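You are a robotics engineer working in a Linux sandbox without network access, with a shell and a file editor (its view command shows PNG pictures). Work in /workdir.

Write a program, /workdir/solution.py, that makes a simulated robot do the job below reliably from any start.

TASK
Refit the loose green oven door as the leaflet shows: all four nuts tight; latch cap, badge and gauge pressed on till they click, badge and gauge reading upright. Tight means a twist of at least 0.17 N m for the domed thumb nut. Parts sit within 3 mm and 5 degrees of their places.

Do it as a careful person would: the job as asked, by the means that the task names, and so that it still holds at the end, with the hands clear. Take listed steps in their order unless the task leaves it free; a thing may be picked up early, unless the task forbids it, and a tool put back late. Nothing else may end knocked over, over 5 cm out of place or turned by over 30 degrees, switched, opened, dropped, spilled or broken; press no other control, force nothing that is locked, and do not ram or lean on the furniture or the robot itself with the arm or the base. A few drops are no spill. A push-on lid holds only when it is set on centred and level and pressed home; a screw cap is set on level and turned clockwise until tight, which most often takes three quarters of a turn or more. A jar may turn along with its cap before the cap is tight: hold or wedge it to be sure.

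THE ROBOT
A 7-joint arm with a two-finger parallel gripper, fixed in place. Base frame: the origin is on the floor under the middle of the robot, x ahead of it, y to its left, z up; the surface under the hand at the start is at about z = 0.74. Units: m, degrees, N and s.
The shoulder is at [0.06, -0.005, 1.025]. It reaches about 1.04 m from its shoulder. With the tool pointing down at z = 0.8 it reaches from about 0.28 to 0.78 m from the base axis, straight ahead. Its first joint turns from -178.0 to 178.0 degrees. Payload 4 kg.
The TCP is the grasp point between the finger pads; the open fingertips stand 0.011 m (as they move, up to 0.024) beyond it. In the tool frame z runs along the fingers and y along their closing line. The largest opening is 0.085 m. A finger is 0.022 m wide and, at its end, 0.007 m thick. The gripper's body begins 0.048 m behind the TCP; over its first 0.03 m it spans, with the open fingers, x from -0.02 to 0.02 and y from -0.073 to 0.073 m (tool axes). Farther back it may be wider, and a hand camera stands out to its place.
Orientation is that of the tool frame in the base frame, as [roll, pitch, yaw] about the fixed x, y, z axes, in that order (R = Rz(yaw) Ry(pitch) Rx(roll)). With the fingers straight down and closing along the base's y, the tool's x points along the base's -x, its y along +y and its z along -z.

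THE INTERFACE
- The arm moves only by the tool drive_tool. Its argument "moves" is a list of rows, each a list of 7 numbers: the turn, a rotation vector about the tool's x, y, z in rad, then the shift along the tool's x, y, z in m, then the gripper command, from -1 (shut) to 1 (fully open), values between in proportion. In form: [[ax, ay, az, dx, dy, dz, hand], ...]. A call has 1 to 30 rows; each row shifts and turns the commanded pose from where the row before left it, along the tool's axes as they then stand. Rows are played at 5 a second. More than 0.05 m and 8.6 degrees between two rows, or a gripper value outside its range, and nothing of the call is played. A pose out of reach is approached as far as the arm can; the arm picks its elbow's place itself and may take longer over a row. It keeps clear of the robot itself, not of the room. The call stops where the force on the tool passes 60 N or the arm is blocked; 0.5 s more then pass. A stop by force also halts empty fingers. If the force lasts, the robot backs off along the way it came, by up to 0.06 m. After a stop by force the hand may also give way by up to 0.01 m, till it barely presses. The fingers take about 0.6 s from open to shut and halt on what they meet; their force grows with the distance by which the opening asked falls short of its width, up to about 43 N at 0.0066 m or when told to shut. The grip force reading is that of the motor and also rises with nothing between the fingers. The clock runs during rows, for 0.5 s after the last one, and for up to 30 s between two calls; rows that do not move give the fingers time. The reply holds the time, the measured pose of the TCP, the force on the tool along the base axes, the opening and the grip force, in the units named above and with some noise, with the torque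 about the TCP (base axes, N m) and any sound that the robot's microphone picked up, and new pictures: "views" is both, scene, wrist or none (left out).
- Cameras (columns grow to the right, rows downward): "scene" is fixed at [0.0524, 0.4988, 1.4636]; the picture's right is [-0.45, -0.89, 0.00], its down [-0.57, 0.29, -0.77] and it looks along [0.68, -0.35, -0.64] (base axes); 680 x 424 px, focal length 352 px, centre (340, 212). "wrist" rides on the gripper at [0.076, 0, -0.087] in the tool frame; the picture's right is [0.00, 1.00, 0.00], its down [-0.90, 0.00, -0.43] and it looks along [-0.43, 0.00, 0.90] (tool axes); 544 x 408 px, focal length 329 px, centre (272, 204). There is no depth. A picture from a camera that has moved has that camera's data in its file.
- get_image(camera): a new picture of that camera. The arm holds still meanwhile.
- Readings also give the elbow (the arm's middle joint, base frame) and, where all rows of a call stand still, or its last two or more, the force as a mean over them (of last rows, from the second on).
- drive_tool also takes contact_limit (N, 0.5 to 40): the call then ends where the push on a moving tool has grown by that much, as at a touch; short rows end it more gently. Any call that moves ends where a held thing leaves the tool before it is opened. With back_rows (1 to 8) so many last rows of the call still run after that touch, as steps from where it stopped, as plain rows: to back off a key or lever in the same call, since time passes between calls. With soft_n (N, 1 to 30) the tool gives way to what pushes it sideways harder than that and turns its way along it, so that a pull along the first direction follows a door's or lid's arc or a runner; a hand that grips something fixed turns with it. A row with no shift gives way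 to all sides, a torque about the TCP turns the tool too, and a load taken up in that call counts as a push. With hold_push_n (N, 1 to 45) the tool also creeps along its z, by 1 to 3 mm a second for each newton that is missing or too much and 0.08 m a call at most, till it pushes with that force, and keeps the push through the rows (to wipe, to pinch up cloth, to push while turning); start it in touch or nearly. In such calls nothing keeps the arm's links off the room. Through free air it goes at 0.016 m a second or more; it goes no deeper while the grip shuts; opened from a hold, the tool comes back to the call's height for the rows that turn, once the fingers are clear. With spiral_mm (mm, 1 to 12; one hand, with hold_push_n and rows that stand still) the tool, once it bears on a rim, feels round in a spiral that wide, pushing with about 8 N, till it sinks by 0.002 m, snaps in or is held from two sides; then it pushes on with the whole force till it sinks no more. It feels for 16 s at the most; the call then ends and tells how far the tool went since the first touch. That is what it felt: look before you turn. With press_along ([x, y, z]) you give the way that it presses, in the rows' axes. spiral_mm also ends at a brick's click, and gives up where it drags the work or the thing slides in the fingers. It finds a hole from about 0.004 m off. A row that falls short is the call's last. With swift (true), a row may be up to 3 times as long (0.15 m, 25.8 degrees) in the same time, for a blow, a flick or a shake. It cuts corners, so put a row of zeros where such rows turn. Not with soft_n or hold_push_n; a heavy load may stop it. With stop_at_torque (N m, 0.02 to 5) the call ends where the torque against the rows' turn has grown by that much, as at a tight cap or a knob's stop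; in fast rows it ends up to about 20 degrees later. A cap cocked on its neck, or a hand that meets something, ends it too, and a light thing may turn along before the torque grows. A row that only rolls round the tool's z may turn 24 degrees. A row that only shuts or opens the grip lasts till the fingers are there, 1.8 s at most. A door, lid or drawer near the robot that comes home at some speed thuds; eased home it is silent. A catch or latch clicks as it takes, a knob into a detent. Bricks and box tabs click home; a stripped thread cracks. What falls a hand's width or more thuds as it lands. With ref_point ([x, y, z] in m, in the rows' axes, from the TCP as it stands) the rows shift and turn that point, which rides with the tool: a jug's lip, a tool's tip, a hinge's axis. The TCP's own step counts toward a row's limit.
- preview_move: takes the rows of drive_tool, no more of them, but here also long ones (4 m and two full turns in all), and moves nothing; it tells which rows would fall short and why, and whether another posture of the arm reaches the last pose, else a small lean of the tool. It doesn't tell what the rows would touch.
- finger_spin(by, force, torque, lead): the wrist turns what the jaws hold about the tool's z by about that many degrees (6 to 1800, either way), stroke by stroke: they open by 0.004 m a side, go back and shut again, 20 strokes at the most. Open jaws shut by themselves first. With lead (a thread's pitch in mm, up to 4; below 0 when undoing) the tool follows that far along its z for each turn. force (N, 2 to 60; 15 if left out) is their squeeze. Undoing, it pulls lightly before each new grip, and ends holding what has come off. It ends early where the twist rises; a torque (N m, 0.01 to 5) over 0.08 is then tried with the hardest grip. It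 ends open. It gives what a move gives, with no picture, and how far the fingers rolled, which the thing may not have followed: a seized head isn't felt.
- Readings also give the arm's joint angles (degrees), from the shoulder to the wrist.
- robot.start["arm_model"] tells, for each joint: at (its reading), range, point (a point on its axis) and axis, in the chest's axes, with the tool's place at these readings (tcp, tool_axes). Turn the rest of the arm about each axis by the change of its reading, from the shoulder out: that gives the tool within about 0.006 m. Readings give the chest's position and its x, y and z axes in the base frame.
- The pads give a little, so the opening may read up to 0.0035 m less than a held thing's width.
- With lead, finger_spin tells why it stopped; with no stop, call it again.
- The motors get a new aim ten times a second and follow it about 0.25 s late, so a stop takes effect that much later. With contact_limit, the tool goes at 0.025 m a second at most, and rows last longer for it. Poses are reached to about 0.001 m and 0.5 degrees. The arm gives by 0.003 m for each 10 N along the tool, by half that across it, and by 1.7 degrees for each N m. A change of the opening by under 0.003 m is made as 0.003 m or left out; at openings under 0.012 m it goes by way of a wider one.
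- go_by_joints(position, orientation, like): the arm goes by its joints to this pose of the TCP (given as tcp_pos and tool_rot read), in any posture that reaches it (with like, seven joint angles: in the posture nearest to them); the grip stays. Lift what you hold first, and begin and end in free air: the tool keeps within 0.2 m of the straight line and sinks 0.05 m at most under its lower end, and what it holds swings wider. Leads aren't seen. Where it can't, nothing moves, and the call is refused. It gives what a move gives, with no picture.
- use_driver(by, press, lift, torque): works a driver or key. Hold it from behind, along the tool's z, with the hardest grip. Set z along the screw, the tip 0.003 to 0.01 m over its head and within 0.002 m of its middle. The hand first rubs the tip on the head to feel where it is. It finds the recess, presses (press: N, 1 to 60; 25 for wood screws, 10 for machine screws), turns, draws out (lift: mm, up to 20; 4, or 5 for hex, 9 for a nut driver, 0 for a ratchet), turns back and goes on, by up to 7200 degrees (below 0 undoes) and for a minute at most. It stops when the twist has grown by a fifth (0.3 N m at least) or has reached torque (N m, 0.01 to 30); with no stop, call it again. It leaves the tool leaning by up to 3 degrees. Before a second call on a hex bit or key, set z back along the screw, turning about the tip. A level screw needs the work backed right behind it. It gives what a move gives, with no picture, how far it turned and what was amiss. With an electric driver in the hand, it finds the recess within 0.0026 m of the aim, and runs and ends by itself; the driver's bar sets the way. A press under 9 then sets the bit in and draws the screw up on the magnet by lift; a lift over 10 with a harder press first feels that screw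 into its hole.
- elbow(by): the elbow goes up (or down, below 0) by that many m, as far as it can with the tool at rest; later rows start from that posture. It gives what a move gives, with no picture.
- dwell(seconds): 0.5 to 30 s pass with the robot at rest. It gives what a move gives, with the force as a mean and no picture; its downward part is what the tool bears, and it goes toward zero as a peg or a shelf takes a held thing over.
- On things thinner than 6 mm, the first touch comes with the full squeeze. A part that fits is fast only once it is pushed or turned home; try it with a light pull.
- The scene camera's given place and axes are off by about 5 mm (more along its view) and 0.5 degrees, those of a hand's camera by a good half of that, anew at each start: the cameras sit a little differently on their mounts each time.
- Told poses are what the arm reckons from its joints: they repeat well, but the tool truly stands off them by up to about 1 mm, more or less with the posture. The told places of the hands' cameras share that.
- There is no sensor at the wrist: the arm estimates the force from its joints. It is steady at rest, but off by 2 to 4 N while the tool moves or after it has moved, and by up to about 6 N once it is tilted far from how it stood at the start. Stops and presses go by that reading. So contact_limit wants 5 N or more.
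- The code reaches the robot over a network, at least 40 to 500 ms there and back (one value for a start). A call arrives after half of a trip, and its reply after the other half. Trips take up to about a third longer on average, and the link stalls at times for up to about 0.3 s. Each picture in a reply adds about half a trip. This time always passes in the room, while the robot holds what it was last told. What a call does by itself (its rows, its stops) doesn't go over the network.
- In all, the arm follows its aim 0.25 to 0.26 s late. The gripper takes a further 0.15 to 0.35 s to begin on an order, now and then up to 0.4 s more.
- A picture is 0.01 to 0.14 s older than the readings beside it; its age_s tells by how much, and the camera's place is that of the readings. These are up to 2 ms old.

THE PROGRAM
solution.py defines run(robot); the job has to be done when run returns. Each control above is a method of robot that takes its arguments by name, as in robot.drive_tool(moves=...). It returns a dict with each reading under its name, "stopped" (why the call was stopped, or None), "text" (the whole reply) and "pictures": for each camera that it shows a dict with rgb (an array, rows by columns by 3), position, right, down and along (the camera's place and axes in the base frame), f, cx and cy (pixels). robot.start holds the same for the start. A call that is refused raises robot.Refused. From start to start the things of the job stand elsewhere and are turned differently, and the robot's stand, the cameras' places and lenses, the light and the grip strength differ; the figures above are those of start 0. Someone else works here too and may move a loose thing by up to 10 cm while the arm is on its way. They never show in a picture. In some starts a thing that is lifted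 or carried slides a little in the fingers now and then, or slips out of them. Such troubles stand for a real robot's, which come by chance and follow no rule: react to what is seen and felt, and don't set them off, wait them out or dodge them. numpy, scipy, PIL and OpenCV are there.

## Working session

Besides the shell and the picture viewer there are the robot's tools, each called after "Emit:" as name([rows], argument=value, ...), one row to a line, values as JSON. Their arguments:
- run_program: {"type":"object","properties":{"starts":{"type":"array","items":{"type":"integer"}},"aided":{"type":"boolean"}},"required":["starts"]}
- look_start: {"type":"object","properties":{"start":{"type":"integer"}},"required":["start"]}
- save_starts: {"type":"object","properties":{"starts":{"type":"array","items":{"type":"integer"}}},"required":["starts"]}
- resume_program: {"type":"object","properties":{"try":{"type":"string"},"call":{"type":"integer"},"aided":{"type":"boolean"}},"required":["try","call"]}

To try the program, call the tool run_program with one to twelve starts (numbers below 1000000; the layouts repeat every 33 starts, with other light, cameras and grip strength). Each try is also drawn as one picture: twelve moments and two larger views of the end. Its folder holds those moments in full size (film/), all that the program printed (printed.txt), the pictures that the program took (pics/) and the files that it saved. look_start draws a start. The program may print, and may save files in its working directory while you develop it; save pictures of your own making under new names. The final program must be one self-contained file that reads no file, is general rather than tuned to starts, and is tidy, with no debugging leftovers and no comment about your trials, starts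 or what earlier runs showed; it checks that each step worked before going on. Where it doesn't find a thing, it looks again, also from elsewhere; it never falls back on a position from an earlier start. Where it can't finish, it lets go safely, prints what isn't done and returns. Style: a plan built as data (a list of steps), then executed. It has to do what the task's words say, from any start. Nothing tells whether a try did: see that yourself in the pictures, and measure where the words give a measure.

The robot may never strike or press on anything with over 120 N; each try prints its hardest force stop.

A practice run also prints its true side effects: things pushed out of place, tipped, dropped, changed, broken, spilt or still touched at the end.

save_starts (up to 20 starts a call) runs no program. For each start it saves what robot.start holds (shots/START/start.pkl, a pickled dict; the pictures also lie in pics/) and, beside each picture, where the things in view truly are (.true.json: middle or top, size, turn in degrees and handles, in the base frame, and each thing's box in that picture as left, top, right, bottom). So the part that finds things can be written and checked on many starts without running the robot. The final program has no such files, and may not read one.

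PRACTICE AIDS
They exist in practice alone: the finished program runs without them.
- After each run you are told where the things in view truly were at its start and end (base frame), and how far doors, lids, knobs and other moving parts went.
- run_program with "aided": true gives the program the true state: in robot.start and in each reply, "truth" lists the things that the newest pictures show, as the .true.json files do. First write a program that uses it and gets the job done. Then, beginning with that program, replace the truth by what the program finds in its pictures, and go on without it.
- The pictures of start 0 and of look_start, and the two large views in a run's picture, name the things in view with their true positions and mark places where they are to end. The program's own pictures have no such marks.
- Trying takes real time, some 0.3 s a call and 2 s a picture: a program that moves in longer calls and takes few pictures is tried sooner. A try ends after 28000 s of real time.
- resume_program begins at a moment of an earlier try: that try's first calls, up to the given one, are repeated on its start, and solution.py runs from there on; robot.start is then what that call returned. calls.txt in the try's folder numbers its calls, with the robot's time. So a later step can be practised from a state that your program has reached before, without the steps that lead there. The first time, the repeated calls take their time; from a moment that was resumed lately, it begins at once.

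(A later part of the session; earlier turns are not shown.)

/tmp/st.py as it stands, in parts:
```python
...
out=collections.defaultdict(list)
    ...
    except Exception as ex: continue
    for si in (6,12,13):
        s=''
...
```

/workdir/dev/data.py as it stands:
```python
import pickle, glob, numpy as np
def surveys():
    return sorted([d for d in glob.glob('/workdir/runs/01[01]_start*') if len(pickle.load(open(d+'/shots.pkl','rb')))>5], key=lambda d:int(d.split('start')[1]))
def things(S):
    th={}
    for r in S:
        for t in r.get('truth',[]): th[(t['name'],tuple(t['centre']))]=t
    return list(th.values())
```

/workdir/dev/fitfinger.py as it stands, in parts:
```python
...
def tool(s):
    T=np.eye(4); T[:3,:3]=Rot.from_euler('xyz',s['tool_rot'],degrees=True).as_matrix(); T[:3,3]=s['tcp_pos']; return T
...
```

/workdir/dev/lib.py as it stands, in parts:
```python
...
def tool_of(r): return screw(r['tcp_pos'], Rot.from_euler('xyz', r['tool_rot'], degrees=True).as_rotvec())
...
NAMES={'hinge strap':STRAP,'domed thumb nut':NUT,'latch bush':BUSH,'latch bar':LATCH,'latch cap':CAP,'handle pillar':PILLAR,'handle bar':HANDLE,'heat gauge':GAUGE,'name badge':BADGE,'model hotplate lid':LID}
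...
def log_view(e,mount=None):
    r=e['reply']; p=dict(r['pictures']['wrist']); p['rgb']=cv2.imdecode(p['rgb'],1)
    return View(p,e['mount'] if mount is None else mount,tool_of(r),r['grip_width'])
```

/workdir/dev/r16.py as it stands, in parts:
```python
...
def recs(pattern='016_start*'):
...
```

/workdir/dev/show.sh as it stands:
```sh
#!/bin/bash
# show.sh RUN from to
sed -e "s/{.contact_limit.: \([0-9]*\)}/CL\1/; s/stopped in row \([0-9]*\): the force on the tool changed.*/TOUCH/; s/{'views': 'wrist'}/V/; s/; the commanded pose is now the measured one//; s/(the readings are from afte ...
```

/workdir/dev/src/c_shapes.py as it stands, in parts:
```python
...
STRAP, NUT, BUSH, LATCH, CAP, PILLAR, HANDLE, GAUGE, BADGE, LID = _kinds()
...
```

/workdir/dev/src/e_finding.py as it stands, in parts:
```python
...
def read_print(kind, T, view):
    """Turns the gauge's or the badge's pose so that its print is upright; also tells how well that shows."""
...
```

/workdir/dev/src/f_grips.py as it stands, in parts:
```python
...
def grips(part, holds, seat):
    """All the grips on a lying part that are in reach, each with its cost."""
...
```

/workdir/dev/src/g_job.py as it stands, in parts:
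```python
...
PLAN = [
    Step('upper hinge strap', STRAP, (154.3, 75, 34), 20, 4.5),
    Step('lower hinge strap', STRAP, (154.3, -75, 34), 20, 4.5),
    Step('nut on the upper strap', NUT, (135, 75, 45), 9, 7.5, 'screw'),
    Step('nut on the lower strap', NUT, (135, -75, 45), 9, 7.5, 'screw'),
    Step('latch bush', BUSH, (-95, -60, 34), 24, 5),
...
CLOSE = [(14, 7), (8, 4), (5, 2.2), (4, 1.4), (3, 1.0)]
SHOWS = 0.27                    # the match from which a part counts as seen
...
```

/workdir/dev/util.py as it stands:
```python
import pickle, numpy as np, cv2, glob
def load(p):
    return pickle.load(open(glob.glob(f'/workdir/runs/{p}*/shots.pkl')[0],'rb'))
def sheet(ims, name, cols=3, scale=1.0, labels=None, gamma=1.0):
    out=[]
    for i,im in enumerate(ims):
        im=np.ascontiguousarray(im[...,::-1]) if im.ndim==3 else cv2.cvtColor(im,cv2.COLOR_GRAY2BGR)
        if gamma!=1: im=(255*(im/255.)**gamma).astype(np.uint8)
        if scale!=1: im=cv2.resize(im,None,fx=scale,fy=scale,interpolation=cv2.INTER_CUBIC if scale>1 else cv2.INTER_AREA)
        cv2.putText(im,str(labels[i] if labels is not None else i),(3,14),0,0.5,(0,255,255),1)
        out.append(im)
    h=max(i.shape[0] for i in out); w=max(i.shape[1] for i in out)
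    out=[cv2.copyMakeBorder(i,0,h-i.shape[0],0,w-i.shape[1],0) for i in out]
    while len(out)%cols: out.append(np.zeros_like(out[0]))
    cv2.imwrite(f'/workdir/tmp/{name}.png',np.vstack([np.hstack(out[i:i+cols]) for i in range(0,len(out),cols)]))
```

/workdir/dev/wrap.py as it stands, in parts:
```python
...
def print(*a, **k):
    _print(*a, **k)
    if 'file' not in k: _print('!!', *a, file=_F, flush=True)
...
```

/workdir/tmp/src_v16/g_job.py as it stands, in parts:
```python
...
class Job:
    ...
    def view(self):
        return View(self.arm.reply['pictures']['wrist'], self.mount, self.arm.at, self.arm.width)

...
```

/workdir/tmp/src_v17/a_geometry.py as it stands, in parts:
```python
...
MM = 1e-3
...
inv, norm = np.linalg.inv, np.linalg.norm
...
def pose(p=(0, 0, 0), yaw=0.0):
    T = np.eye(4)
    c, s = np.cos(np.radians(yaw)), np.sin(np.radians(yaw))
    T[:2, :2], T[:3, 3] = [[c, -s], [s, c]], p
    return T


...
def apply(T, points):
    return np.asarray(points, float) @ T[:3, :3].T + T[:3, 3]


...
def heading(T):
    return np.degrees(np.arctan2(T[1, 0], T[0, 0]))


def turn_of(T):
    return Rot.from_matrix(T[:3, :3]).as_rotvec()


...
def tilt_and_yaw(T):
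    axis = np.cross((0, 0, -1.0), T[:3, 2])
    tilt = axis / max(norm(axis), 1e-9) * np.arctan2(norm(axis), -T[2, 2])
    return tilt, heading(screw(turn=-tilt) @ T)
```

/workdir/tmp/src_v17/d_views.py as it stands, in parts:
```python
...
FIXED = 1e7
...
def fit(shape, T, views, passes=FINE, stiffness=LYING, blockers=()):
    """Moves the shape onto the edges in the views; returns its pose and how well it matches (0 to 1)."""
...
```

View /workdir/tmp/a.png

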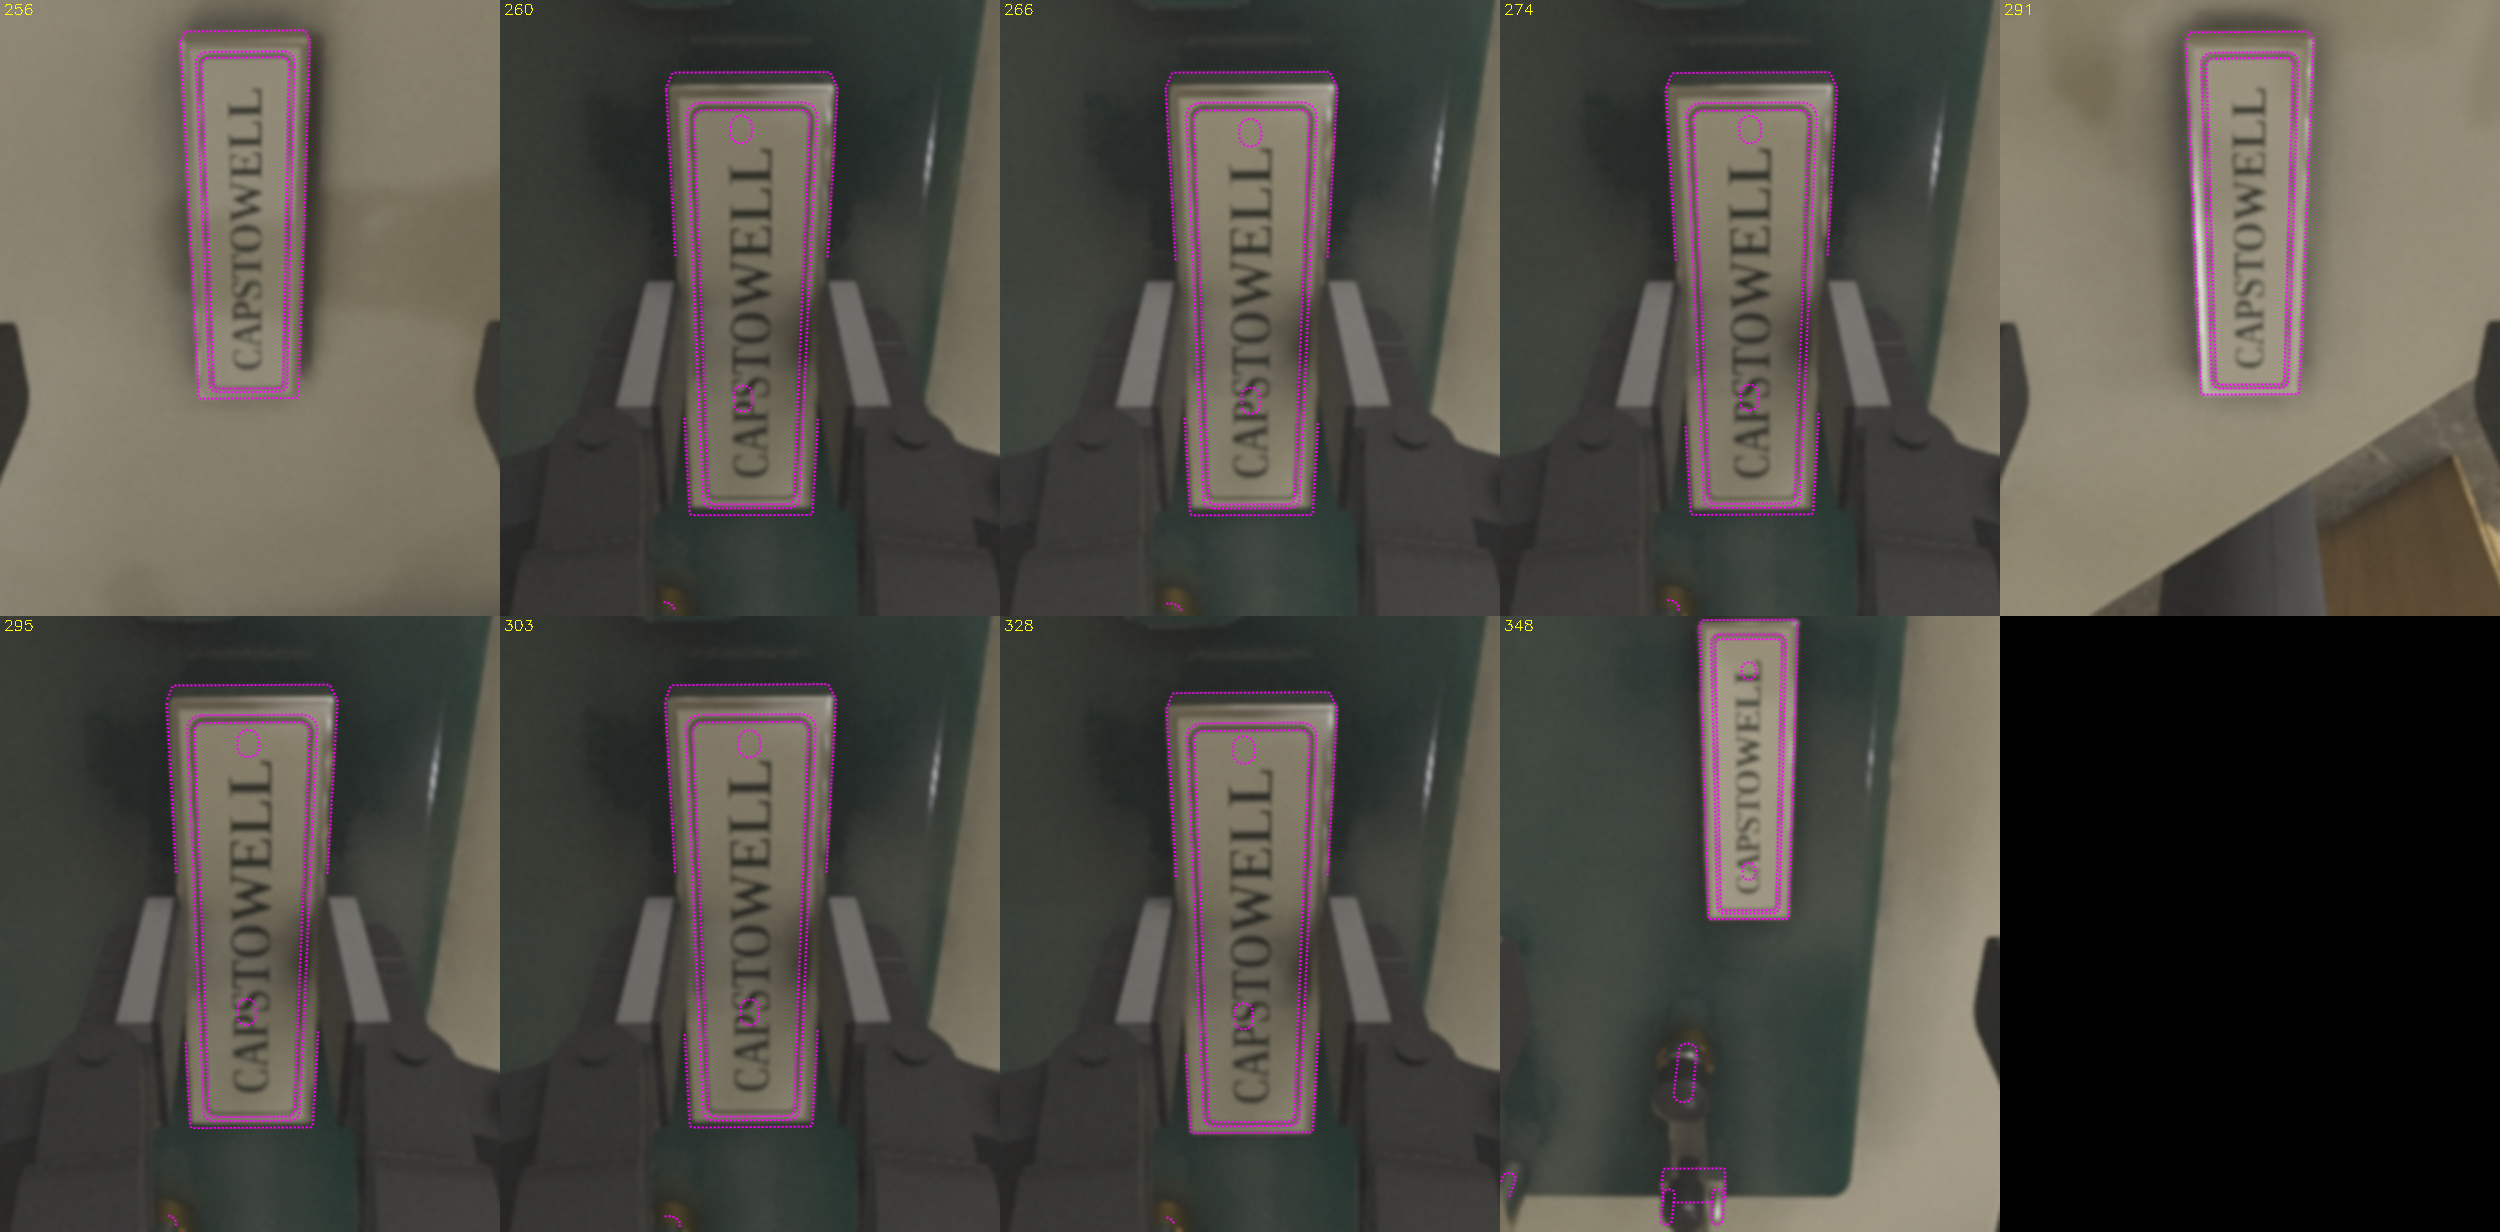

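```bash
cd /workdir/dev; cat > /tmp/st2.py <<'EOF'
import sys,glob,pickle,os; sys.path.insert(0,'/workdir/dev')
from lib import *
rows=[]
for d in sorted(glob.glob('/workdir/runs/0*_start*')):
    if not os.path.exists(d+'/log.pkl') or int(os.path.basename(d)[:3])<10: continue
    try: L=pickle.load(open(d+'/log.pkl','rb'))
    except Exception as ex: continue
    for i,e in enumerate(L):
        if not i or e['in_hand'] is None or not e['reply'].get('pictures') or e.get('step') is None: continue
        if not any(f[0]=='sight_door' for f in e.get('fits',[])): continue
        st=PLAN[e['step']]; T=tool_of(e['reply'])@e['in_hand']
        c=[t for t in e['reply'].get('truth',[]) or [] if NAMES.get(t['name']) is st.kind and norm(np.array(t['centre'][:2])-T[:2,3])<0.03 and t['centre'][2]>T[2,3]-0.005]
        if not c: continue
        t=c[0]; dz=(t['centre'][2]-t['size'][2]/2-T[2,3])*1000 if t['tilt']==0 else (t['centre'][2]-st.kind.height/2000-T[2,3])*1000
        dz=(t['centre'][2]-T[2,3])*1000-st.kind.height/2
        off=(np.r_[t['centre'][:2],0]-np.r_[T[:2,3],0])@tool_of(e['reply'])[:3,:3]*1000
        rows.append((os.path.basename(d),i,e['step'],dz,off[0],off[1],t['tilt']))
pickle.dump(rows,open('/tmp/st2.pkl','wb'))
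print(len(rows))
import collections
by=collections.defaultdict(list)
for r in rows: by[PLAN[r[2]].kind.name].append(r)
for k,v in by.items():
    a=np.array([r[3:] for r in v]); print(k,len(v),'dz pct',np.percentile(a[:,0],[0,5,50,95,100]).round(1),'dx',np.percentile(a[:,1],[0,5,50,95,100]).round(1),'tilt max',a[:,3].max())
med={k:np.median([r[3] for r in v]) for k,v in by.items()}
for r in rows:
    k=PLAN[r[2]].kind.name
    if abs(r[3]-med[k])>1.6 or r[6]>2 or abs(r[4])>3: print(r[0],r[1],k,'dz %.1f dx %.1f dy %.1f tilt %d'%(r[3]-med[k],*r[4:]))
EOF
python /tmp/st2.py
```

```text
641
hinge strap 119 dz pct [-12.1  -1.7   0.    0.6   1.9] dx [-3.4 -1.6 -0.   1.3  2.9] tilt max 33.0
nut 152 dz pct [-1.6 -0.3  0.3  0.8  1.2] dx [-7.7 -1.   0.   1.5  5.6] tilt max 2.0
latch bush 59 dz pct [-0.7 -0.5  0.1  0.5  0.6] dx [-1.8 -1.5 -0.3  0.5  1.3] tilt max 180.0
latch bar 58 dz pct [-2.  -0.7 -0.   0.6  0.8] dx [-2.7 -1.8 -0.7  1.6  2.3] tilt max 3.0
latch cap 57 dz pct [-0.7 -0.6 -0.   0.8  2.9] dx [-2.  -1.  -0.2  0.7  0.9] tilt max 180.0
pillar 93 dz pct [-0.7 -0.5  0.   0.6  0.8] dx [-1.8 -1.3 -0.2  0.7  1.3] tilt max 180.0
handle bar 39 dz pct [-2.6 -1.8 -0.2  0.6  5.7] dx [-2.5 -2.2 -0.5  1.8  2.3] tilt max 6.0
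gauge 33 dz pct [-3.1 -2.7 -0.1  0.5  0.7] dx [-5.9 -3.1 -0.3  0.7  0.8] tilt max 1.0
badge 31 dz pct [-3.4 -3.   0.1  0.6  0.6] dx [-1.  -0.9  0.5  2.1  3. ] tilt max 1.0
013_start106 30 hinge strap dz -1.4 dx -2.0 dy -0.3 tilt 3
013_start108 30 hinge strap dz -0.1 dx -3.4 dy 0.3 tilt 0
013_start109 19 hinge strap dz -1.7 dx -0.2 dy -0.4 tilt 3
013_start109 86 nut dz -0.3 dx 5.5 dy 0.4 tilt 1
013_start109 149 latch cap dz 2.9 dx -0.8 dy 0.3 tilt 0
013_start109 186 handle bar dz -1.6 dx -2.0 dy 1.0 tilt 0
013_start109 192 handle bar dz -1.6 dx -0.0 dy 0.3 tilt 1
013_start109 243 nut dz -0.4 dx -7.7 dy 0.2 tilt 1
013_start111 39 hinge strap dz -12.1 dx 0.4 dy 1.0 tilt 22
013_start111 74 nut dz 0.3 dx 3.9 dy -0.1 tilt 1
013_start117 40 hinge strap dz -1.1 dx 0.2 dy -0.0 tilt 3
013_start117 75 nut dz -0.2 dx 5.6 dy -0.2 tilt 1
015_start172 51 nut dz -1.9 dx 0.5 dy -0.1 tilt 0
015_start172 188 handle bar dz -2.4 dx 0.8 dy 0.3 tilt 0
015_start177 40 hinge strap dz -5.8 dx 2.5 dy -0.0 tilt 33
015_start177 55 hinge strap dz -4.9 dx 1.5 dy 0.2 tilt 31
015_start184 218 gauge dz -2.5 dx -0.2 dy 0.8 tilt 0
015_start184 226 gauge dz -1.9 dx -2.1 dy 0.5 tilt 0
015_start184 234 gauge dz -1.8 dx -3.2 dy 0.9 tilt 0
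016_start200 168 pillar dz 0.4 dx 0.2 dy -0.4 tilt 180
016_start203 144 latch bush dz 0.2 dx -0.2 dy 0.0 tilt 179
016_start203 212 latch cap dz 2.3 dx -0.7 dy -0.1 tilt 0
016_start203 250 pillar dz 0.5 dx -0.1 dy -0.1 tilt 180
016_start203 352 handle bar dz 5.9 dx 1.0 dy 0.3 tilt 6
016_start204 181 pillar dz 0.4 dx -1.1 dy 0.7 tilt 180
016_start205 128 latch bar dz -1.7 dx -1.2 dy -0.1 tilt 3
016_start206 158 latch cap dz -0.5 dx -0.2 dy 0.5 tilt 179
016_start206 177 latch cap dz -0.4 dx -0.8 dy 0.1 tilt 180
016_start208 172 latch cap dz 0.2 dx -0.8 dy -0.3 tilt 179
016_start208 191 latch cap dz 0.3 dx 0.5 dy 0.4 tilt 178
016_start208 210 latch cap dz 0.3 dx 0.3 dy -0.1 tilt 180
016_start208 249 pillar dz 0.1 dx -0.5 dy -0.2 tilt 180
016_start210 200 pillar dz 0.3 dx 0.1 dy 0.0 tilt 179
016_start211 50 hinge strap dz 1.9 dx -2.9 dy 1.1 tilt 9
016_start211 76 hinge strap dz 1.5 dx -2.3 dy 0.3 tilt 7
016_start211 82 hinge strap dz 1.8 dx -2.2 dy 0.4 tilt 7
024_start213 224 pillar dz -0.0 dx -0.4 dy -0.8 tilt 180
024_start214 219 pillar dz -0.6 dx 0.3 dy -0.6 tilt 180
024_start215 137 latch bush dz -0.3 dx -0.0 dy 0.0 tilt 179
024_start215 263 pillar dz -0.3 dx 1.1 dy 0.1 tilt 180
024_start218 189 pillar dz -0.1 dx -0.8 dy -0.5 tilt 180
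024_start219 38 hinge strap dz -2.9 dx 1.0 dy -0.3 tilt 0
024_start221 139 latch bush dz 0.0 dx -0.1 dy 0.7 tilt 180
024_start222 234 pillar dz 0.5 dx -0.9 dy 0.3 tilt 179
025_start306 98 latch bar dz -2.0 dx -0.9 dy 0.0 tilt 2
025_start306 275 gauge dz -2.2 dx -0.2 dy -0.2 tilt 0
025_start306 281 gauge dz -3.0 dx -1.1 dy -0.4 tilt 0
025_start306 289 gauge dz -2.7 dx -5.9 dy -0.2 tilt 1
025_start309 42 hinge strap dz -5.3 dx 2.9 dy 0.1 tilt 33
025_start310 30 hinge strap dz -2.1 dx 0.5 dy 0.5 tilt 4
025_start315 260 badge dz -2.7 dx -0.0 dy 0.0 tilt 1
025_start315 266 badge dz -3.5 dx 0.2 dy -0.2 tilt 0
025_start315 274 badge dz -3.0 dx -0.8 dy 0.1 tilt 0
025_start315 295 badge dz -2.9 dx 0.9 dy 0.4 tilt 0
025_start315 303 badge dz -2.8 dx 0.7 dy 0.5 tilt 0
025_start315 309 badge dz -3.2 dx 0.5 dy -0.4 tilt 0
025_start316 146 latch bush dz 0.1 dx -0.6 dy 0.3 tilt 179
```

```bash
cd /workdir/dev; ./show.sh 025_start309 38 56 150; python - <<'EOF'
import pickle
o=pickle.load(open('/tmp/st.pkl','rb'))
for si in (12,6):
    print(si)
    for l in o[si]:
        if ' S:' in l or l.count('|T:')>1 or '*' not in l: print(l[:220])
EOF
```

```text
  #38 100s travel 5V uvz 233.2 30.4 66.1 F 1 0 1 w 84.8 J -36 46 -2 83 2 51 38  
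     rec 0.63
  #39 102s grasp 4 uvz 233.3 30.5 66.5 F 1 0 1 w 40.5 J -36 46 -2 83 2 51 38  
  #40 104s grasp 8CL10 uvz 233.7 30.5 26.5 F 0 2 1 w 40.5 J -36 50 -2 85 2 45 38  
  #41 106s shut_on 1 uvz 233.7 30.4 26.5 F 1 2 1 w 22.8 J -37 50 -2 85 2 45 38  
  #42 110s travel 16V uvz 149.4 -74.3 90.5 F 0 0 -1 w 22.8 J -17 32 23 111 -18 40 -38  
     fit check_grip 0.09 -0.9 0.1 -0.0 -0.0 -0.0 0.0
     fit check_grip 0.14 1.0 0.1 0.0 -0.0 0.0 -0.0
     fit check_grip 0.12 0.0 0.1 -0.0 -0.0 0.0 -0.0
     fit check_grip 0.09 -1.7 0.1 -0.0 -0.0 -0.0 0.0
     fit check_grip 0.11 0.5 0.1 -0.0 -0.0 0.0 -0.0
     fit sight_door 0.43 -1.5 0.1 0.0 -0.0 -0.0 -0.0
  #43 111s set_on 2 uvz 147.4 -74.2 87.6 F 0 2 4 w 22.8 J -17 32 23 112 -18 40 -38  
  #44 112s set_on 10CL6 uvz 148.1 -74.7 77.8 F 0 -1 -1 w 22.8 J -18 33 22 112 -19 38 -37 TOUCH
  #45 114s set_on 4{P: 10} uvz 149.1 -74.1 74.7 F 0 -1 3 w 22.8 J -18 34 22 113 -20 37 -37  
  #46 118s set_on 3{P: 10 spiral_mm: 4} uvz 149.5 -73.7 59.0 F 2 -2 -3 w 22.8 J -20 36 21 113 -21 36 -36 stopped in row 3: it sank and bears again or 
  #47 119s let_go 1 uvz 149.0 -74.4 58.0 F 0 2 1 w 35.6 J -20 36 21 113 -21 36 -36  
  #48 120s let_go 5 uvz 149.2 -74.2 98.2 F 0 1 -1 w 35.6 J -17 31 23 111 -18 42 -38  
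  #49 122s travel 3V uvz 149.4 -73.7 138.8 F 0 1 0 w 84.8 J -16 27 26 108 -15 48 -40  
     fit inspect 0.50 -1.0 0.1 0.0 0.0 0.0 0.2
== 2 nut on the upper strap real 400
  #50 125s travel 7V uvz 236.9 -100.6 127.9 F 0 2 1 w 84.8 J -33 34 28 99 -29 58 -45  
     rec 0.32 0.32 0.32 0.32 0.32 0.32
  #51 129s travel 6V uvz 237.4 -99.2 66.0 F 0 1 1 w 84.8 J -26 39 30 106 -27 42 -50  
     rec 0.33 0.33 0.33 0.33 0.33 0.33
  #52 131s grasp 4 uvz 236.5 -98.3 66.2 F 0 0 -1 w 42.0 J -25 39 30 106 -27 42 -50  
  #53 133s grasp 8CL10 uvz 237.3 -98.8 26.2 F 1 2 1 w 42.0 J -28 43 26 107 -30 37 -47  
  #54 135s shut_on 1 uvz 237.3 -98.7 26.4 F 1 2 1 w 24.8 J -28 43 26 107 -30 37 -47  
  #55 139s travel 16 uvz 62.3 -10.9 71.9 F 1 2 0 w 24.8 J -17 34 4 109 -4 37 4  
  #56 140s put_down 5CL6 uvz 61.9 -12.2 60.1 F 0 2 3 w 24.8 J -16 36 4 109 -4 35 3  
12
015_184 |T:3.5 P10:3.5 S:3.2 |T:3.8 P10:3.5 S:3.5 |T:7.3 P10:7.2 S:3.1 |T:1.3 P14:1.1 P22:1.1 P30:0.9 |Tf:1.3 P30f:-0.1*
025_306 |T:4.1 P10:3.9 S:4.5 |T:7.9 P10:7.8 S:7.7 |T:7.6 P10:7.7 S:7.7 |T:1.3 P14:1.1 P22:0.1*
6
016_206 |T:8.1 P10:8.1 S:8.1 |T:8.0 P10:8.0 S:7.7 |T:1.6 P10:1.4 P14:1.4 P22:1.3 P30:-2.2*
016_208 |T:8.2 P10:8.2 S:8.0 |T:7.7 P10:7.6 S:7.8 |T:8.1 P10:8.1 S:7.9
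```

```bash
cd /workdir/dev; nproc; cat > /tmp/mk.py <<'EOF'
import sys,glob,pickle,os; sys.path.insert(0,'/workdir/dev')
from lib import *
S=[];R=[]
for d in sorted(glob.glob('/workdir/runs/0*_start*')):
    if not os.path.exists(d+'/log.pkl') or int(os.path.basename(d)[:3])<10: continue
    try: L=pickle.load(open(d+'/log.pkl','rb'))
    except Exception as ex: continue
    for i,e in enumerate(L):
        if not i or not e['reply'].get('pictures') or e.get('step') is None: continue
        st=PLAN[e['step']]; tr=e['reply'].get('truth',[]) or []
        if e['in_hand'] is not None and any(f[0]=='sight_door' for f in e.get('fits',[])) and not st.kind.domed:
            T=tool_of(e['reply'])@e['in_hand']
            c=[t for t in tr if NAMES.get(t['name']) is st.kind and norm(np.array(t['centre'][:2])-T[:2,3])<0.03 and t['centre'][2]>T[2,3]-0.005]
            if c: S.append((os.path.basename(d),i,e,c[0]))
        elif e['in_hand'] is None and st.kind.length and len([f for f in e.get('fits',[]) if f[0]=='recognise']) in (1,2) and tr:
            R.append((os.path.basename(d),i,e))
pickle.dump(S,open('/workdir/tmp/grips.pkl','wb')); pickle.dump(R,open('/workdir/tmp/recs.pkl','wb')); print(len(S),len(R))
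EOF
python /tmp/mk.py
cat > t_grip.py <<'EOF'
import sys,pickle,os; sys.path.insert(0,'/workdir/dev')
os.environ['OMP_NUM_THREADS']='1'
from lib import *
from multiprocessing import Pool
cv2.setNumThreads(1)
S=pickle.load(open('/workdir/tmp/grips.pkl','rb'))
ZS=float(sys.argv[1]); PS=float(sys.argv[2]); PEN=float(sys.argv[3])
def one(s):
    name,i,e,t=s; kind=PLAN[e['step']].kind; view=log_view(e); T=view.tool@e['in_hand']
    square = pose(yaw=0 if kind.length else tilt_and_yaw(view.tool)[1] - heading(T))
    fits=[fit(kind.shape, T @ square @ pose((slide * MM, 0, -sink*MM)), [view], CLOSE[1:], np.array([2, 200, ZS, FIXED, PS if kind.length else FIXED, 1])) for slide in (0, -5, 5, -10, 10) for sink in (0,3)]
    found, match = max(fits, key=lambda one: one[1] - PEN * norm(one[0][:3, 3] - T[:3, 3]))
    U=found@inv(square) if match>SHOWS else T
    c=apply(U,(0,0,kind.height/2*MM)); err=(np.array(t['centre'])-c); c0=apply(T,(0,0,kind.height/2*MM))
    return name,i,kind.name,match,*(err@view.tool[:3,:3]*1000*(1,1,-1)),(t['centre'][2]-c0[2])*1000,t['tilt'],np.degrees(norm(turn_of(inv(T)@U)[:2]))
with Pool(os.cpu_count()) as p: rows=p.map(one,S)
for k in sorted({r[2] for r in rows}):
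    v=[r for r in rows if r[2]==k and not 8<r[8]<170]; a=np.array([r[3:] for r in v],float)
    print(k,len(v),'match',np.percentile(a[:,0],[0,10,50]).round(2),'ex',np.percentile(a[:,1],[0,5,50,95,100]).round(1),'ez',np.percentile(a[:,3],[0,5,50,95,100]).round(1))
for r in rows:
    if not 8<r[8]<170 and (abs(r[7])>1.6 or abs(r[6])>1.6): print(r[0],r[1],r[2],'m %.2f ex %.1f ey %.1f ez %.1f (was %.1f) tilt %d est %.1f'%r[3:])
EOF
time python t_grip.py 2 1e7 5
```

```text
2
432 796
badge 31 match [0.5  0.61 0.65] ex [-2.1 -0.9  1.2  3.9  4.2] ez [-1.6 -0.7  0.9  2.3  2.4]
gauge 33 match [0.4  0.45 0.53] ex [-8.3 -1.1  0.1  1.3  1.8] ez [-7.5 -0.6  0.1  1.   3.4]
handle bar 39 match [0.45 0.48 0.52] ex [-3.2 -2.  -0.1  1.8  4. ] ez [-3.8 -2.6 -0.6  2.4  6.3]
hinge strap 114 match [0.17 0.41 0.48] ex [-2.3 -1.3  0.   1.4  2.1] ez [-2.6 -0.8 -0.1  1.6  4.4]
latch bar 58 match [0.36 0.45 0.54] ex [-2.6 -2.4 -1.2  1.6  3.2] ez [-2.3 -1.3 -0.6  1.3  2.2]
latch bush 59 match [0.37 0.45 0.53] ex [-1.9 -1.7 -0.3  0.6  0.9] ez [-1.  -0.9 -0.5 -0.   0.4]
pillar 93 match [0.23 0.42 0.52] ex [-1.8 -1.4 -0.3  0.6  1.4] ez [-1.6 -1.  -0.3  0.3  0.6]
012_start4 141 handle bar m 0.61 ex 1.3 ey -0.3 ez -1.6 (was 0.0) tilt 0 est 0.0
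012_start4 223 badge m 0.62 ex 4.0 ey 0.5 ez 2.4 (was 0.3) tilt 1 est 0.0
013_start106 30 hinge strap m 0.42 ex 0.7 ey -0.7 ez 1.8 (was -1.3) tilt 3 est 0.0
013_start108 220 badge m 0.67 ex 2.4 ey 0.5 ez 2.0 (was 0.6) tilt 0 est 0.0
013_start109 19 hinge strap m 0.47 ex 1.4 ey -0.0 ez 0.3 (was -1.7) tilt 3 est 0.0
013_start109 186 handle bar m 0.52 ex -0.4 ey 0.9 ez -0.2 (was -1.8) tilt 0 est 0.0
013_start109 192 handle bar m 0.52 ex -0.1 ey 0.3 ez -1.4 (was -1.8) tilt 1 est 0.0
013_start112 277 badge m 0.59 ex 2.6 ey 0.4 ez 1.9 (was 0.6) tilt 1 est 0.0
013_start117 40 hinge strap m 0.38 ex -0.8 ey 0.1 ez 2.5 (was -1.1) tilt 3 est 0.0
013_start117 246 badge m 0.62 ex 2.6 ey -0.1 ez 2.3 (was 0.3) tilt 0 est 0.0
013_start124 143 handle bar m 0.61 ex -0.0 ey 0.2 ez -2.3 (was 0.3) tilt 0 est 0.0
015_start170 251 badge m 0.68 ex 1.2 ey -0.3 ez 1.9 (was 0.6) tilt 0 est 0.0
015_start172 188 handle bar m 0.59 ex 0.7 ey 0.6 ez -2.3 (was -2.6) tilt 0 est 0.0
015_start174 170 handle bar m 0.48 ex -0.9 ey -0.1 ez -1.9 (was -0.3) tilt 0 est 0.0
015_start174 214 gauge m 0.44 ex 1.8 ey 0.4 ez 3.4 (was 0.4) tilt 0 est 0.0
015_start178 239 badge m 0.50 ex 3.9 ey -1.1 ez 2.3 (was 0.2) tilt 0 est 0.0
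015_start184 154 handle bar m 0.53 ex -0.7 ey 0.2 ez 1.7 (was 0.4) tilt 0 est 0.0
015_start184 218 gauge m 0.61 ex -0.5 ey 0.8 ez 0.1 (was -2.6) tilt 0 est 0.0
015_start184 226 gauge m 0.59 ex -0.9 ey 0.4 ez 0.2 (was -2.0) tilt 0 est 0.0
015_start184 234 gauge m 0.55 ex -0.5 ey 0.7 ez 0.8 (was -1.9) tilt 0 est 0.0
015_start197 193 handle bar m 0.61 ex -0.6 ey 1.2 ez -1.8 (was -0.4) tilt 0 est 0.0
015_start197 261 badge m 0.61 ex 1.4 ey 0.9 ez 2.2 (was 0.1) tilt 0 est 0.0
016_start200 203 handle bar m 0.65 ex -1.2 ey -0.6 ez -2.7 (was 0.0) tilt 0 est 0.0
016_start202 290 handle bar m 0.65 ex -0.3 ey -0.4 ez -2.1 (was -0.3) tilt 0 est 0.0
016_start203 49 hinge strap m 0.43 ex -0.1 ey -0.1 ez -2.6 (was 0.2) tilt 2 est 0.0
016_start203 56 hinge strap m 0.42 ex 0.3 ey 0.2 ez 1.6 (was 0.6) tilt 2 est 0.0
016_start203 80 hinge strap m 0.42 ex -0.0 ey 0.2 ez -1.7 (was 0.3) tilt 2 est 0.0
016_start203 87 hinge strap m 0.40 ex -0.1 ey 0.8 ez 1.7 (was 0.5) tilt 2 est 0.0
016_start203 110 hinge strap m 0.42 ex -0.3 ey -0.3 ez -2.3 (was 0.2) tilt 2 est 0.0
016_start203 352 handle bar m 0.54 ex 2.5 ey 0.1 ez 6.3 (was 5.7) tilt 6 est 0.0
016_start205 128 latch bar m 0.51 ex -0.5 ey -0.4 ez -0.7 (was -1.7) tilt 3 est 0.0
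016_start206 314 handle bar m 0.58 ex -3.2 ey -0.0 ez -3.8 (was -0.2) tilt 0 est 0.0
016_start207 308 handle bar m 0.55 ex -1.4 ey 0.7 ez 2.1 (was -0.2) tilt 1 est 0.0
016_start208 310 handle bar m 0.48 ex -3.0 ey 0.1 ez -2.5 (was -0.8) tilt 1 est 0.0
016_start211 82 hinge strap m 0.23 ex -2.2 ey 0.4 ez 1.9 (was 1.9) tilt 7 est 0.0
016_start211 168 latch bar m 0.36 ex 0.9 ey -0.1 ez 1.7 (was -0.1) tilt 0 est 0.0
024_start214 219 pillar m 0.43 ex -0.4 ey -0.5 ez -1.6 (was -0.6) tilt 180 est 0.0
024_start215 157 latch bar m 0.47 ex 3.2 ey 0.6 ez 2.2 (was -0.1) tilt 0 est 0.0
024_start219 38 hinge strap m 0.41 ex 0.4 ey -0.4 ez -0.3 (was -2.9) tilt 0 est 0.0
024_start220 122 latch bar m 0.45 ex -0.5 ey 0.1 ez -2.3 (was -0.2) tilt 0 est 0.0
025_start301 151 handle bar m 0.62 ex -0.8 ey 0.2 ez -2.3 (was -0.3) tilt 0 est 0.0
025_start302 254 badge m 0.69 ex 2.7 ey 1.1 ez 1.9 (was 0.6) tilt 0 est 0.0
025_start306 98 latch bar m 0.51 ex -0.2 ey 0.4 ez -1.5 (was -2.0) tilt 2 est 0.0
025_start306 275 gauge m 0.42 ex 1.2 ey 0.0 ez 0.9 (was -2.3) tilt 0 est 0.0
025_start306 281 gauge m 0.45 ex -8.3 ey -0.4 ez -7.5 (was -3.1) tilt 0 est 0.0
025_start306 289 gauge m 0.40 ex 1.2 ey 0.1 ez 0.7 (was -2.8) tilt 1 est 0.0
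025_start308 180 handle bar m 0.51 ex 0.1 ey -0.3 ez 2.3 (was -0.0) tilt 0 est 0.0
025_start309 196 handle bar m 0.51 ex 0.1 ey 0.5 ez 1.9 (was -0.0) tilt 0 est 0.0
025_start309 260 badge m 0.61 ex 2.5 ey -0.1 ez 2.0 (was 0.4) tilt 0 est 0.0
025_start310 30 hinge strap m 0.39 ex 0.4 ey 0.8 ez 4.4 (was -2.1) tilt 4 est 0.0
025_start310 101 latch bar m 0.45 ex 1.1 ey -1.2 ez 2.1 (was 0.4) tilt 1 est 0.0
025_start315 198 handle bar m 0.60 ex -1.9 ey 0.5 ez -2.6 (was -0.4) tilt 0 est 0.0
025_start315 260 badge m 0.68 ex 0.3 ey -0.1 ez 0.1 (was -2.6) tilt 1 est 0.0
025_start315 266 badge m 0.70 ex 0.4 ey -0.3 ez -0.7 (was -3.4) tilt 0 est 0.0
025_start315 274 badge m 0.67 ex 0.1 ey 0.3 ez -0.6 (was -2.9) tilt 0 est 0.0
025_start315 295 badge m 0.65 ex 2.8 ey 0.5 ez 0.6 (was -2.8) tilt 0 est 0.0
025_start315 303 badge m 0.66 ex 1.2 ey 0.3 ez -0.6 (was -2.7) tilt 0 est 0.0
025_start315 309 badge m 0.62 ex 3.1 ey -0.3 ez 1.0 (was -3.1) tilt 0 est 0.0
025_start316 294 badge m 0.65 ex 2.7 ey 0.0 ez 1.7 (was 0.3) tilt 1 est 0.0
025_start319 176 handle bar m 0.53 ex 1.0 ey -0.4 ez 2.2 (was -0.0) tilt 0 est 0.0
025_start329 119 latch bar m 0.47 ex 1.6 ey 0.6 ez -1.8 (was 0.3) tilt 0 est 0.0
025_start329 192 handle bar m 0.58 ex 4.0 ey 0.1 ez 2.8 (was -0.1) tilt 0 est 0.0
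025_start329 268 badge m 0.61 ex 4.2 ey 0.5 ez 2.2 (was 0.5) tilt 0 est 0.0
real	0m31.098s
user	0m58.145s
sys	0m0.373s
```

```bash
cd /workdir/dev; sed -e 's/for si in (6,12,13)/for si in range(12)/; s/^for l in out.*//' /tmp/st.py > /tmp/st3.py; cat >> /tmp/st3.py <<'EOF'
import re
for si in range(12):
    if si==6: continue
    g=[float(re.findall(r':(-?[\d.]+)',l)[-1]) for l in out[si]]
    print(si,PLAN[si].what,len(g),'final gap pct',np.percentile(g,[0,5,50,95,100]).round(1))
    for l in out[si]:
        if ' S:' in l or l.count('|T:')>1: print('    ',l[:170])
EOF
python /tmp/st3.py
```

```text
0 upper hinge strap 60 final gap pct [-0.4 -0.2  0.   2.6 20.9]
     016_203 |T:22.2 P10:21.9 S:20.9 |T:21.1 P10:20.9 S:20.5 |T:21.1 P10:20.9 S:20.7 |T:22.3 P10:21.8 S:20.9 |T:21.1 P10:20.8 S:20.8 |T:21.1 P10:20.8 S:20.5 |T:22.5 P10:21.7 S
     016_211 |T:21.4 P10:20.9 S:13.3 |T:20.7 P10:13.5 S:12.9 |T:21.6 P10:21.1 S:13.6 |T:21.3 P10:21.3 S:13.4 |T:15.3 P10:14.6 S:11.0 |T:20.8 P10:20.8 S:12.5
     024_214 |T:21.3 P10:21.2 S:0.5
     025_310 |T:22.2 P10:22.1 S:2.7
1 lower hinge strap 36 final gap pct [-1.5 -0.4  0.   0.6  1.2]
     013_106 |T:21.5 P10:21.5 S:0.9
     013_111 |T:15.8 P10:13.9 S:1.2
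     025_309 |T:17.3 P10:14.2 S:-1.5
2 nut on the upper strap 57 final gap pct [6.1 6.7 7.  7.2 7.4]
     012_4 |T:7.2 S:7.2
     013_109 |T:9.8 P10:9.1 S:6.3
     013_129 |T:9.8 P10:9.5 S:6.5
     015_172 |T:9.0 P10:9.0 S:8.3 |T:6.7 P10:6.7
     015_178 |T:7.5 P10:7.5 S:7.3
     016_205 |T:9.3 P10:8.4 S:8.5 |T:6.8 P10:6.8
     024_215 |T:8.8 P10:8.8 S:8.3 |T:7.1 P10:7.1
3 nut on the lower strap 36 final gap pct [0.5 6.1 6.9 7.2 7.3]
     012_4 |T:9.0 S:6.1
     013_106 |T:9.6 P10:9.3 S:6.0
     013_109 |T:9.9 P10:9.9 S:6.9
     013_111 |T:10.3 P10:7.7 S:0.5
     013_117 |T:9.6 P10:9.2 S:6.7
     025_304 |T:8.2 P10:8.2 S:7.0
4 latch bush 59 final gap pct [-0.3 -0.2 -0.1  0.3  0.4]
5 latch bar 58 final gap pct [-0.5 -0.3  0.   0.4  0.5]
7 outer pillar 54 final gap pct [-0.5 -0.3  0.   0.2  0.3]
8 inner pillar 39 final gap pct [-0.6 -0.5  0.   0.2  0.5]
     015_188 |T:43.9 P10:31.0 S:-0.1
9 handle bar 38 final gap pct [-6.2 -0.3  0.   0.4  2.5]
     013_109 |T:2.0 P10:1.8 S:1.7 |T:1.7 P10:1.7 S:1.3
     015_174 |T:20.0 P10:20.0 S:-0.0
     016_203 |T:18.0 P10:14.0 S:-6.2
     025_306 |T:20.4 P10:19.3 S:-0.1
10 outer nut on the handle 28 final gap pct [5.3 5.6 5.9 6.3 6.3]
     012_4 |T:5.8 S:5.3
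11 inner nut on the handle 27 final gap pct [4.9 5.6 5.9 6.4 6.4]
     012_4 |T:5.6 S:4.9
     013_109 |T:8.9 P10:8.9 S:5.6
```

```bash
cd /workdir/dev; cat > t_grip.py <<'EOF'
import sys,pickle,os; sys.path.insert(0,'/workdir/dev')
os.environ['OMP_NUM_THREADS']='1'
from lib import *
from multiprocessing import Pool
cv2.setNumThreads(1)
S=pickle.load(open('/workdir/tmp/grips.pkl','rb'))
def one(s):
    name,i,e,t=s; kind=PLAN[e['step']].kind; view=log_view(e); T=view.tool@e['in_hand']
    square = pose(yaw=0 if kind.length else tilt_and_yaw(view.tool)[1] - heading(T))
    out=[]
    for sink in (0,3):
        fits=[fit(kind.shape, T @ square @ pose((slide * MM, 0, -sink*MM)), [view], CLOSE[1:], np.array([2, 200, 2000, FIXED, FIXED, 1])) for slide in (0, -5, 5, -10, 10)]
        found, match = max(fits, key=lambda one: one[1] - 5 * norm(one[0][:2, 3] - T[:2, 3]))
        U=found@inv(square); pr=read_print(kind,U,view)[1] if kind in (GAUGE,BADGE) else 0
        c=apply(U,(0,0,kind.height/2*MM)); err=(np.array(t['centre'])-c)@view.tool[:3,:3]*1000*(1,1,-1)
        out+=[match,pr,err[0],err[2],norm(U[:2,3]-T[:2,3])*1000]
    return name,i,kind.name,t['tilt'],*out
with Pool(os.cpu_count()) as p: rows=p.map(one,S)
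rows=[r for r in rows if not 8<r[3]<170]
for k in sorted({r[2] for r in rows}):
    a=np.array([r[4:] for r in rows if r[2]==k],float); n=abs(a[:,3])<1.6
    print(k,len(a),'gain of sunk when not sunk',np.percentile((a[:,5]-a[:,0])[n],[50,90,100]).round(2),'ex',np.percentile(a[n,2],[0,5,50,95,100]).round(1),'print',np.percentile(a[n,1],[0,10,50]).round(2))
for r in rows:
    if abs(r[7])>=1.6 or r[9]-r[4]>0.06 or (r[2] in('gauge','badge') and r[5]<0.55): print(r[0],r[1],r[2],'tilt %d | m %.2f pr %.2f ex %.1f ez %.1f d %.1f | m %.2f pr %.2f ex %.1f ez %.1f d %.1f'%r[3:])
EOF
time python t_grip.py
```

```text
badge 31 gain of sunk when not sunk [-0.12 -0.06 -0.02] ex [-1.6 -0.9 -0.1  2.   3.9] print [0.61 0.74 0.76]
gauge 33 gain of sunk when not sunk [-0.19 -0.12  0.06] ex [-1.2 -0.9  0.   0.9  1.3] print [0.6  0.75 0.83]
handle bar 39 gain of sunk when not sunk [-0.01  0.06  0.09] ex [-2.2 -1.5  0.2  2.3  3.4] print [0. 0. 0.]
hinge strap 114 gain of sunk when not sunk [-0.12 -0.05  0.04] ex [-1.9 -1.3  0.1  1.1  1.6] print [0. 0. 0.]
latch bar 58 gain of sunk when not sunk [-0.12 -0.01  0.07] ex [-2.3 -1.6 -0.6  1.4  3. ] print [0. 0. 0.]
latch bush 59 gain of sunk when not sunk [-0.11 -0.08 -0.02] ex [-1.7 -1.3 -0.1  1.   1.4] print [0. 0. 0.]
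pillar 93 gain of sunk when not sunk [-0.12 -0.08 -0.02] ex [-1.8 -1.2  0.   0.9  1.9] print [0. 0. 0.]
013_start109 19 hinge strap tilt 3 | m 0.40 pr 0.00 ex 0.4 ez -1.7 d 0.7 | m 0.46 pr 0.00 ex 1.8 ez 1.3 d 2.1
013_start109 186 handle bar tilt 0 | m 0.48 pr 0.00 ex -0.4 ez -1.8 d 1.6 | m 0.50 pr 0.00 ex -0.2 ez 1.2 d 1.9
013_start109 192 handle bar tilt 1 | m 0.51 pr 0.00 ex -0.2 ez -1.8 d 0.2 | m 0.46 pr 0.00 ex 0.2 ez 1.2 d 0.3
013_start112 135 latch bar tilt 1 | m 0.36 pr 0.00 ex 0.9 ez 0.2 d 0.5 | m 0.43 pr 0.00 ex 2.9 ez 3.2 d 2.5
015_start172 188 handle bar tilt 0 | m 0.64 pr 0.00 ex -0.2 ez -2.6 d 1.1 | m 0.49 pr 0.00 ex 2.3 ez 0.4 d 1.5
015_start184 218 gauge tilt 0 | m 0.35 pr 0.80 ex -1.7 ez -2.6 d 1.5 | m 0.61 pr 0.85 ex -0.3 ez 0.4 d 0.1
015_start184 226 gauge tilt 0 | m 0.38 pr 0.80 ex -3.1 ez -2.0 d 1.1 | m 0.57 pr 0.84 ex -0.3 ez 1.0 d 1.7
015_start184 234 gauge tilt 0 | m 0.39 pr 0.20 ex -8.9 ez -1.9 d 5.7 | m 0.55 pr 0.85 ex -0.2 ez 1.1 d 3.0
015_start197 193 handle bar tilt 0 | m 0.52 pr 0.00 ex 0.2 ez -0.4 d 0.4 | m 0.59 pr 0.00 ex 0.7 ez 2.6 d 0.9
016_start203 352 handle bar tilt 6 | m 0.50 pr 0.00 ex 2.2 ez 5.7 d 1.1 | m 0.48 pr 0.00 ex 5.3 ez 8.7 d 4.2
016_start205 128 latch bar tilt 3 | m 0.47 pr 0.00 ex -1.2 ez -1.7 d 0.2 | m 0.42 pr 0.00 ex 1.0 ez 1.3 d 2.2
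016_start206 314 handle bar tilt 0 | m 0.48 pr 0.00 ex 1.1 ez -0.2 d 0.6 | m 0.54 pr 0.00 ex 1.6 ez 2.8 d 1.1
016_start211 82 hinge strap tilt 7 | m 0.20 pr 0.00 ex -0.4 ez 1.9 d 1.8 | m 0.23 pr 0.00 ex -0.3 ez 4.9 d 1.9
024_start219 38 hinge strap tilt 0 | m 0.28 pr 0.00 ex -0.0 ez -2.9 d 1.0 | m 0.40 pr 0.00 ex 0.5 ez 0.1 d 0.4
025_start301 151 handle bar tilt 0 | m 0.46 pr 0.00 ex 1.1 ez -0.3 d 0.6 | m 0.55 pr 0.00 ex 4.0 ez 2.7 d 2.3
025_start306 98 latch bar tilt 2 | m 0.49 pr 0.00 ex -0.6 ez -2.0 d 0.4 | m 0.33 pr 0.00 ex 1.4 ez 1.0 d 2.3
025_start306 275 gauge tilt 0 | m 0.25 pr 0.78 ex -2.1 ez -2.3 d 1.8 | m 0.41 pr 0.84 ex 1.0 ez 0.7 d 1.3
025_start306 281 gauge tilt 0 | m 0.39 pr 0.19 ex -6.7 ez -3.1 d 5.6 | m 0.36 pr 0.84 ex 0.0 ez -0.1 d 1.2
025_start306 289 gauge tilt 1 | m 0.37 pr 0.15 ex -10.7 ez -2.8 d 4.8 | m 0.40 pr 0.83 ex 0.9 ez 0.2 d 6.8
025_start310 30 hinge strap tilt 4 | m 0.32 pr 0.00 ex 0.4 ez -2.1 d 0.3 | m 0.37 pr 0.00 ex 0.3 ez 0.9 d 0.2
025_start315 198 handle bar tilt 0 | m 0.46 pr 0.00 ex -0.2 ez -0.4 d 0.1 | m 0.52 pr 0.00 ex 2.0 ez 2.6 d 2.3
025_start315 260 badge tilt 1 | m 0.49 pr 0.54 ex -0.3 ez -2.6 d 0.3 | m 0.67 pr 0.77 ex 0.5 ez 0.4 d 0.5
025_start315 266 badge tilt 0 | m 0.49 pr 0.55 ex -0.2 ez -3.4 d 0.4 | m 0.69 pr 0.78 ex 0.6 ez -0.4 d 0.4
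025_start315 274 badge tilt 0 | m 0.49 pr 0.59 ex -0.4 ez -2.9 d 0.4 | m 0.65 pr 0.79 ex 0.5 ez 0.1 d 1.3
025_start315 295 badge tilt 0 | m 0.52 pr 0.64 ex 0.1 ez -2.8 d 0.8 | m 0.64 pr 0.78 ex 2.7 ez 0.2 d 1.8
025_start315 303 badge tilt 0 | m 0.52 pr 0.62 ex 0.7 ez -2.7 d 0.2 | m 0.61 pr 0.79 ex 1.8 ez 0.3 d 1.0
025_start315 309 badge tilt 0 | m 0.52 pr 0.58 ex 0.1 ez -3.1 d 0.4 | m 0.66 pr 0.78 ex 1.1 ez -0.1 d 0.6
025_start329 192 handle bar tilt 0 | m 0.51 pr 0.00 ex 3.4 ez -0.1 d 1.2 | m 0.58 pr 0.00 ex 4.1 ez 2.9 d 1.8
real	0m49.310s
user	1m30.673s
sys	0m0.426s
```

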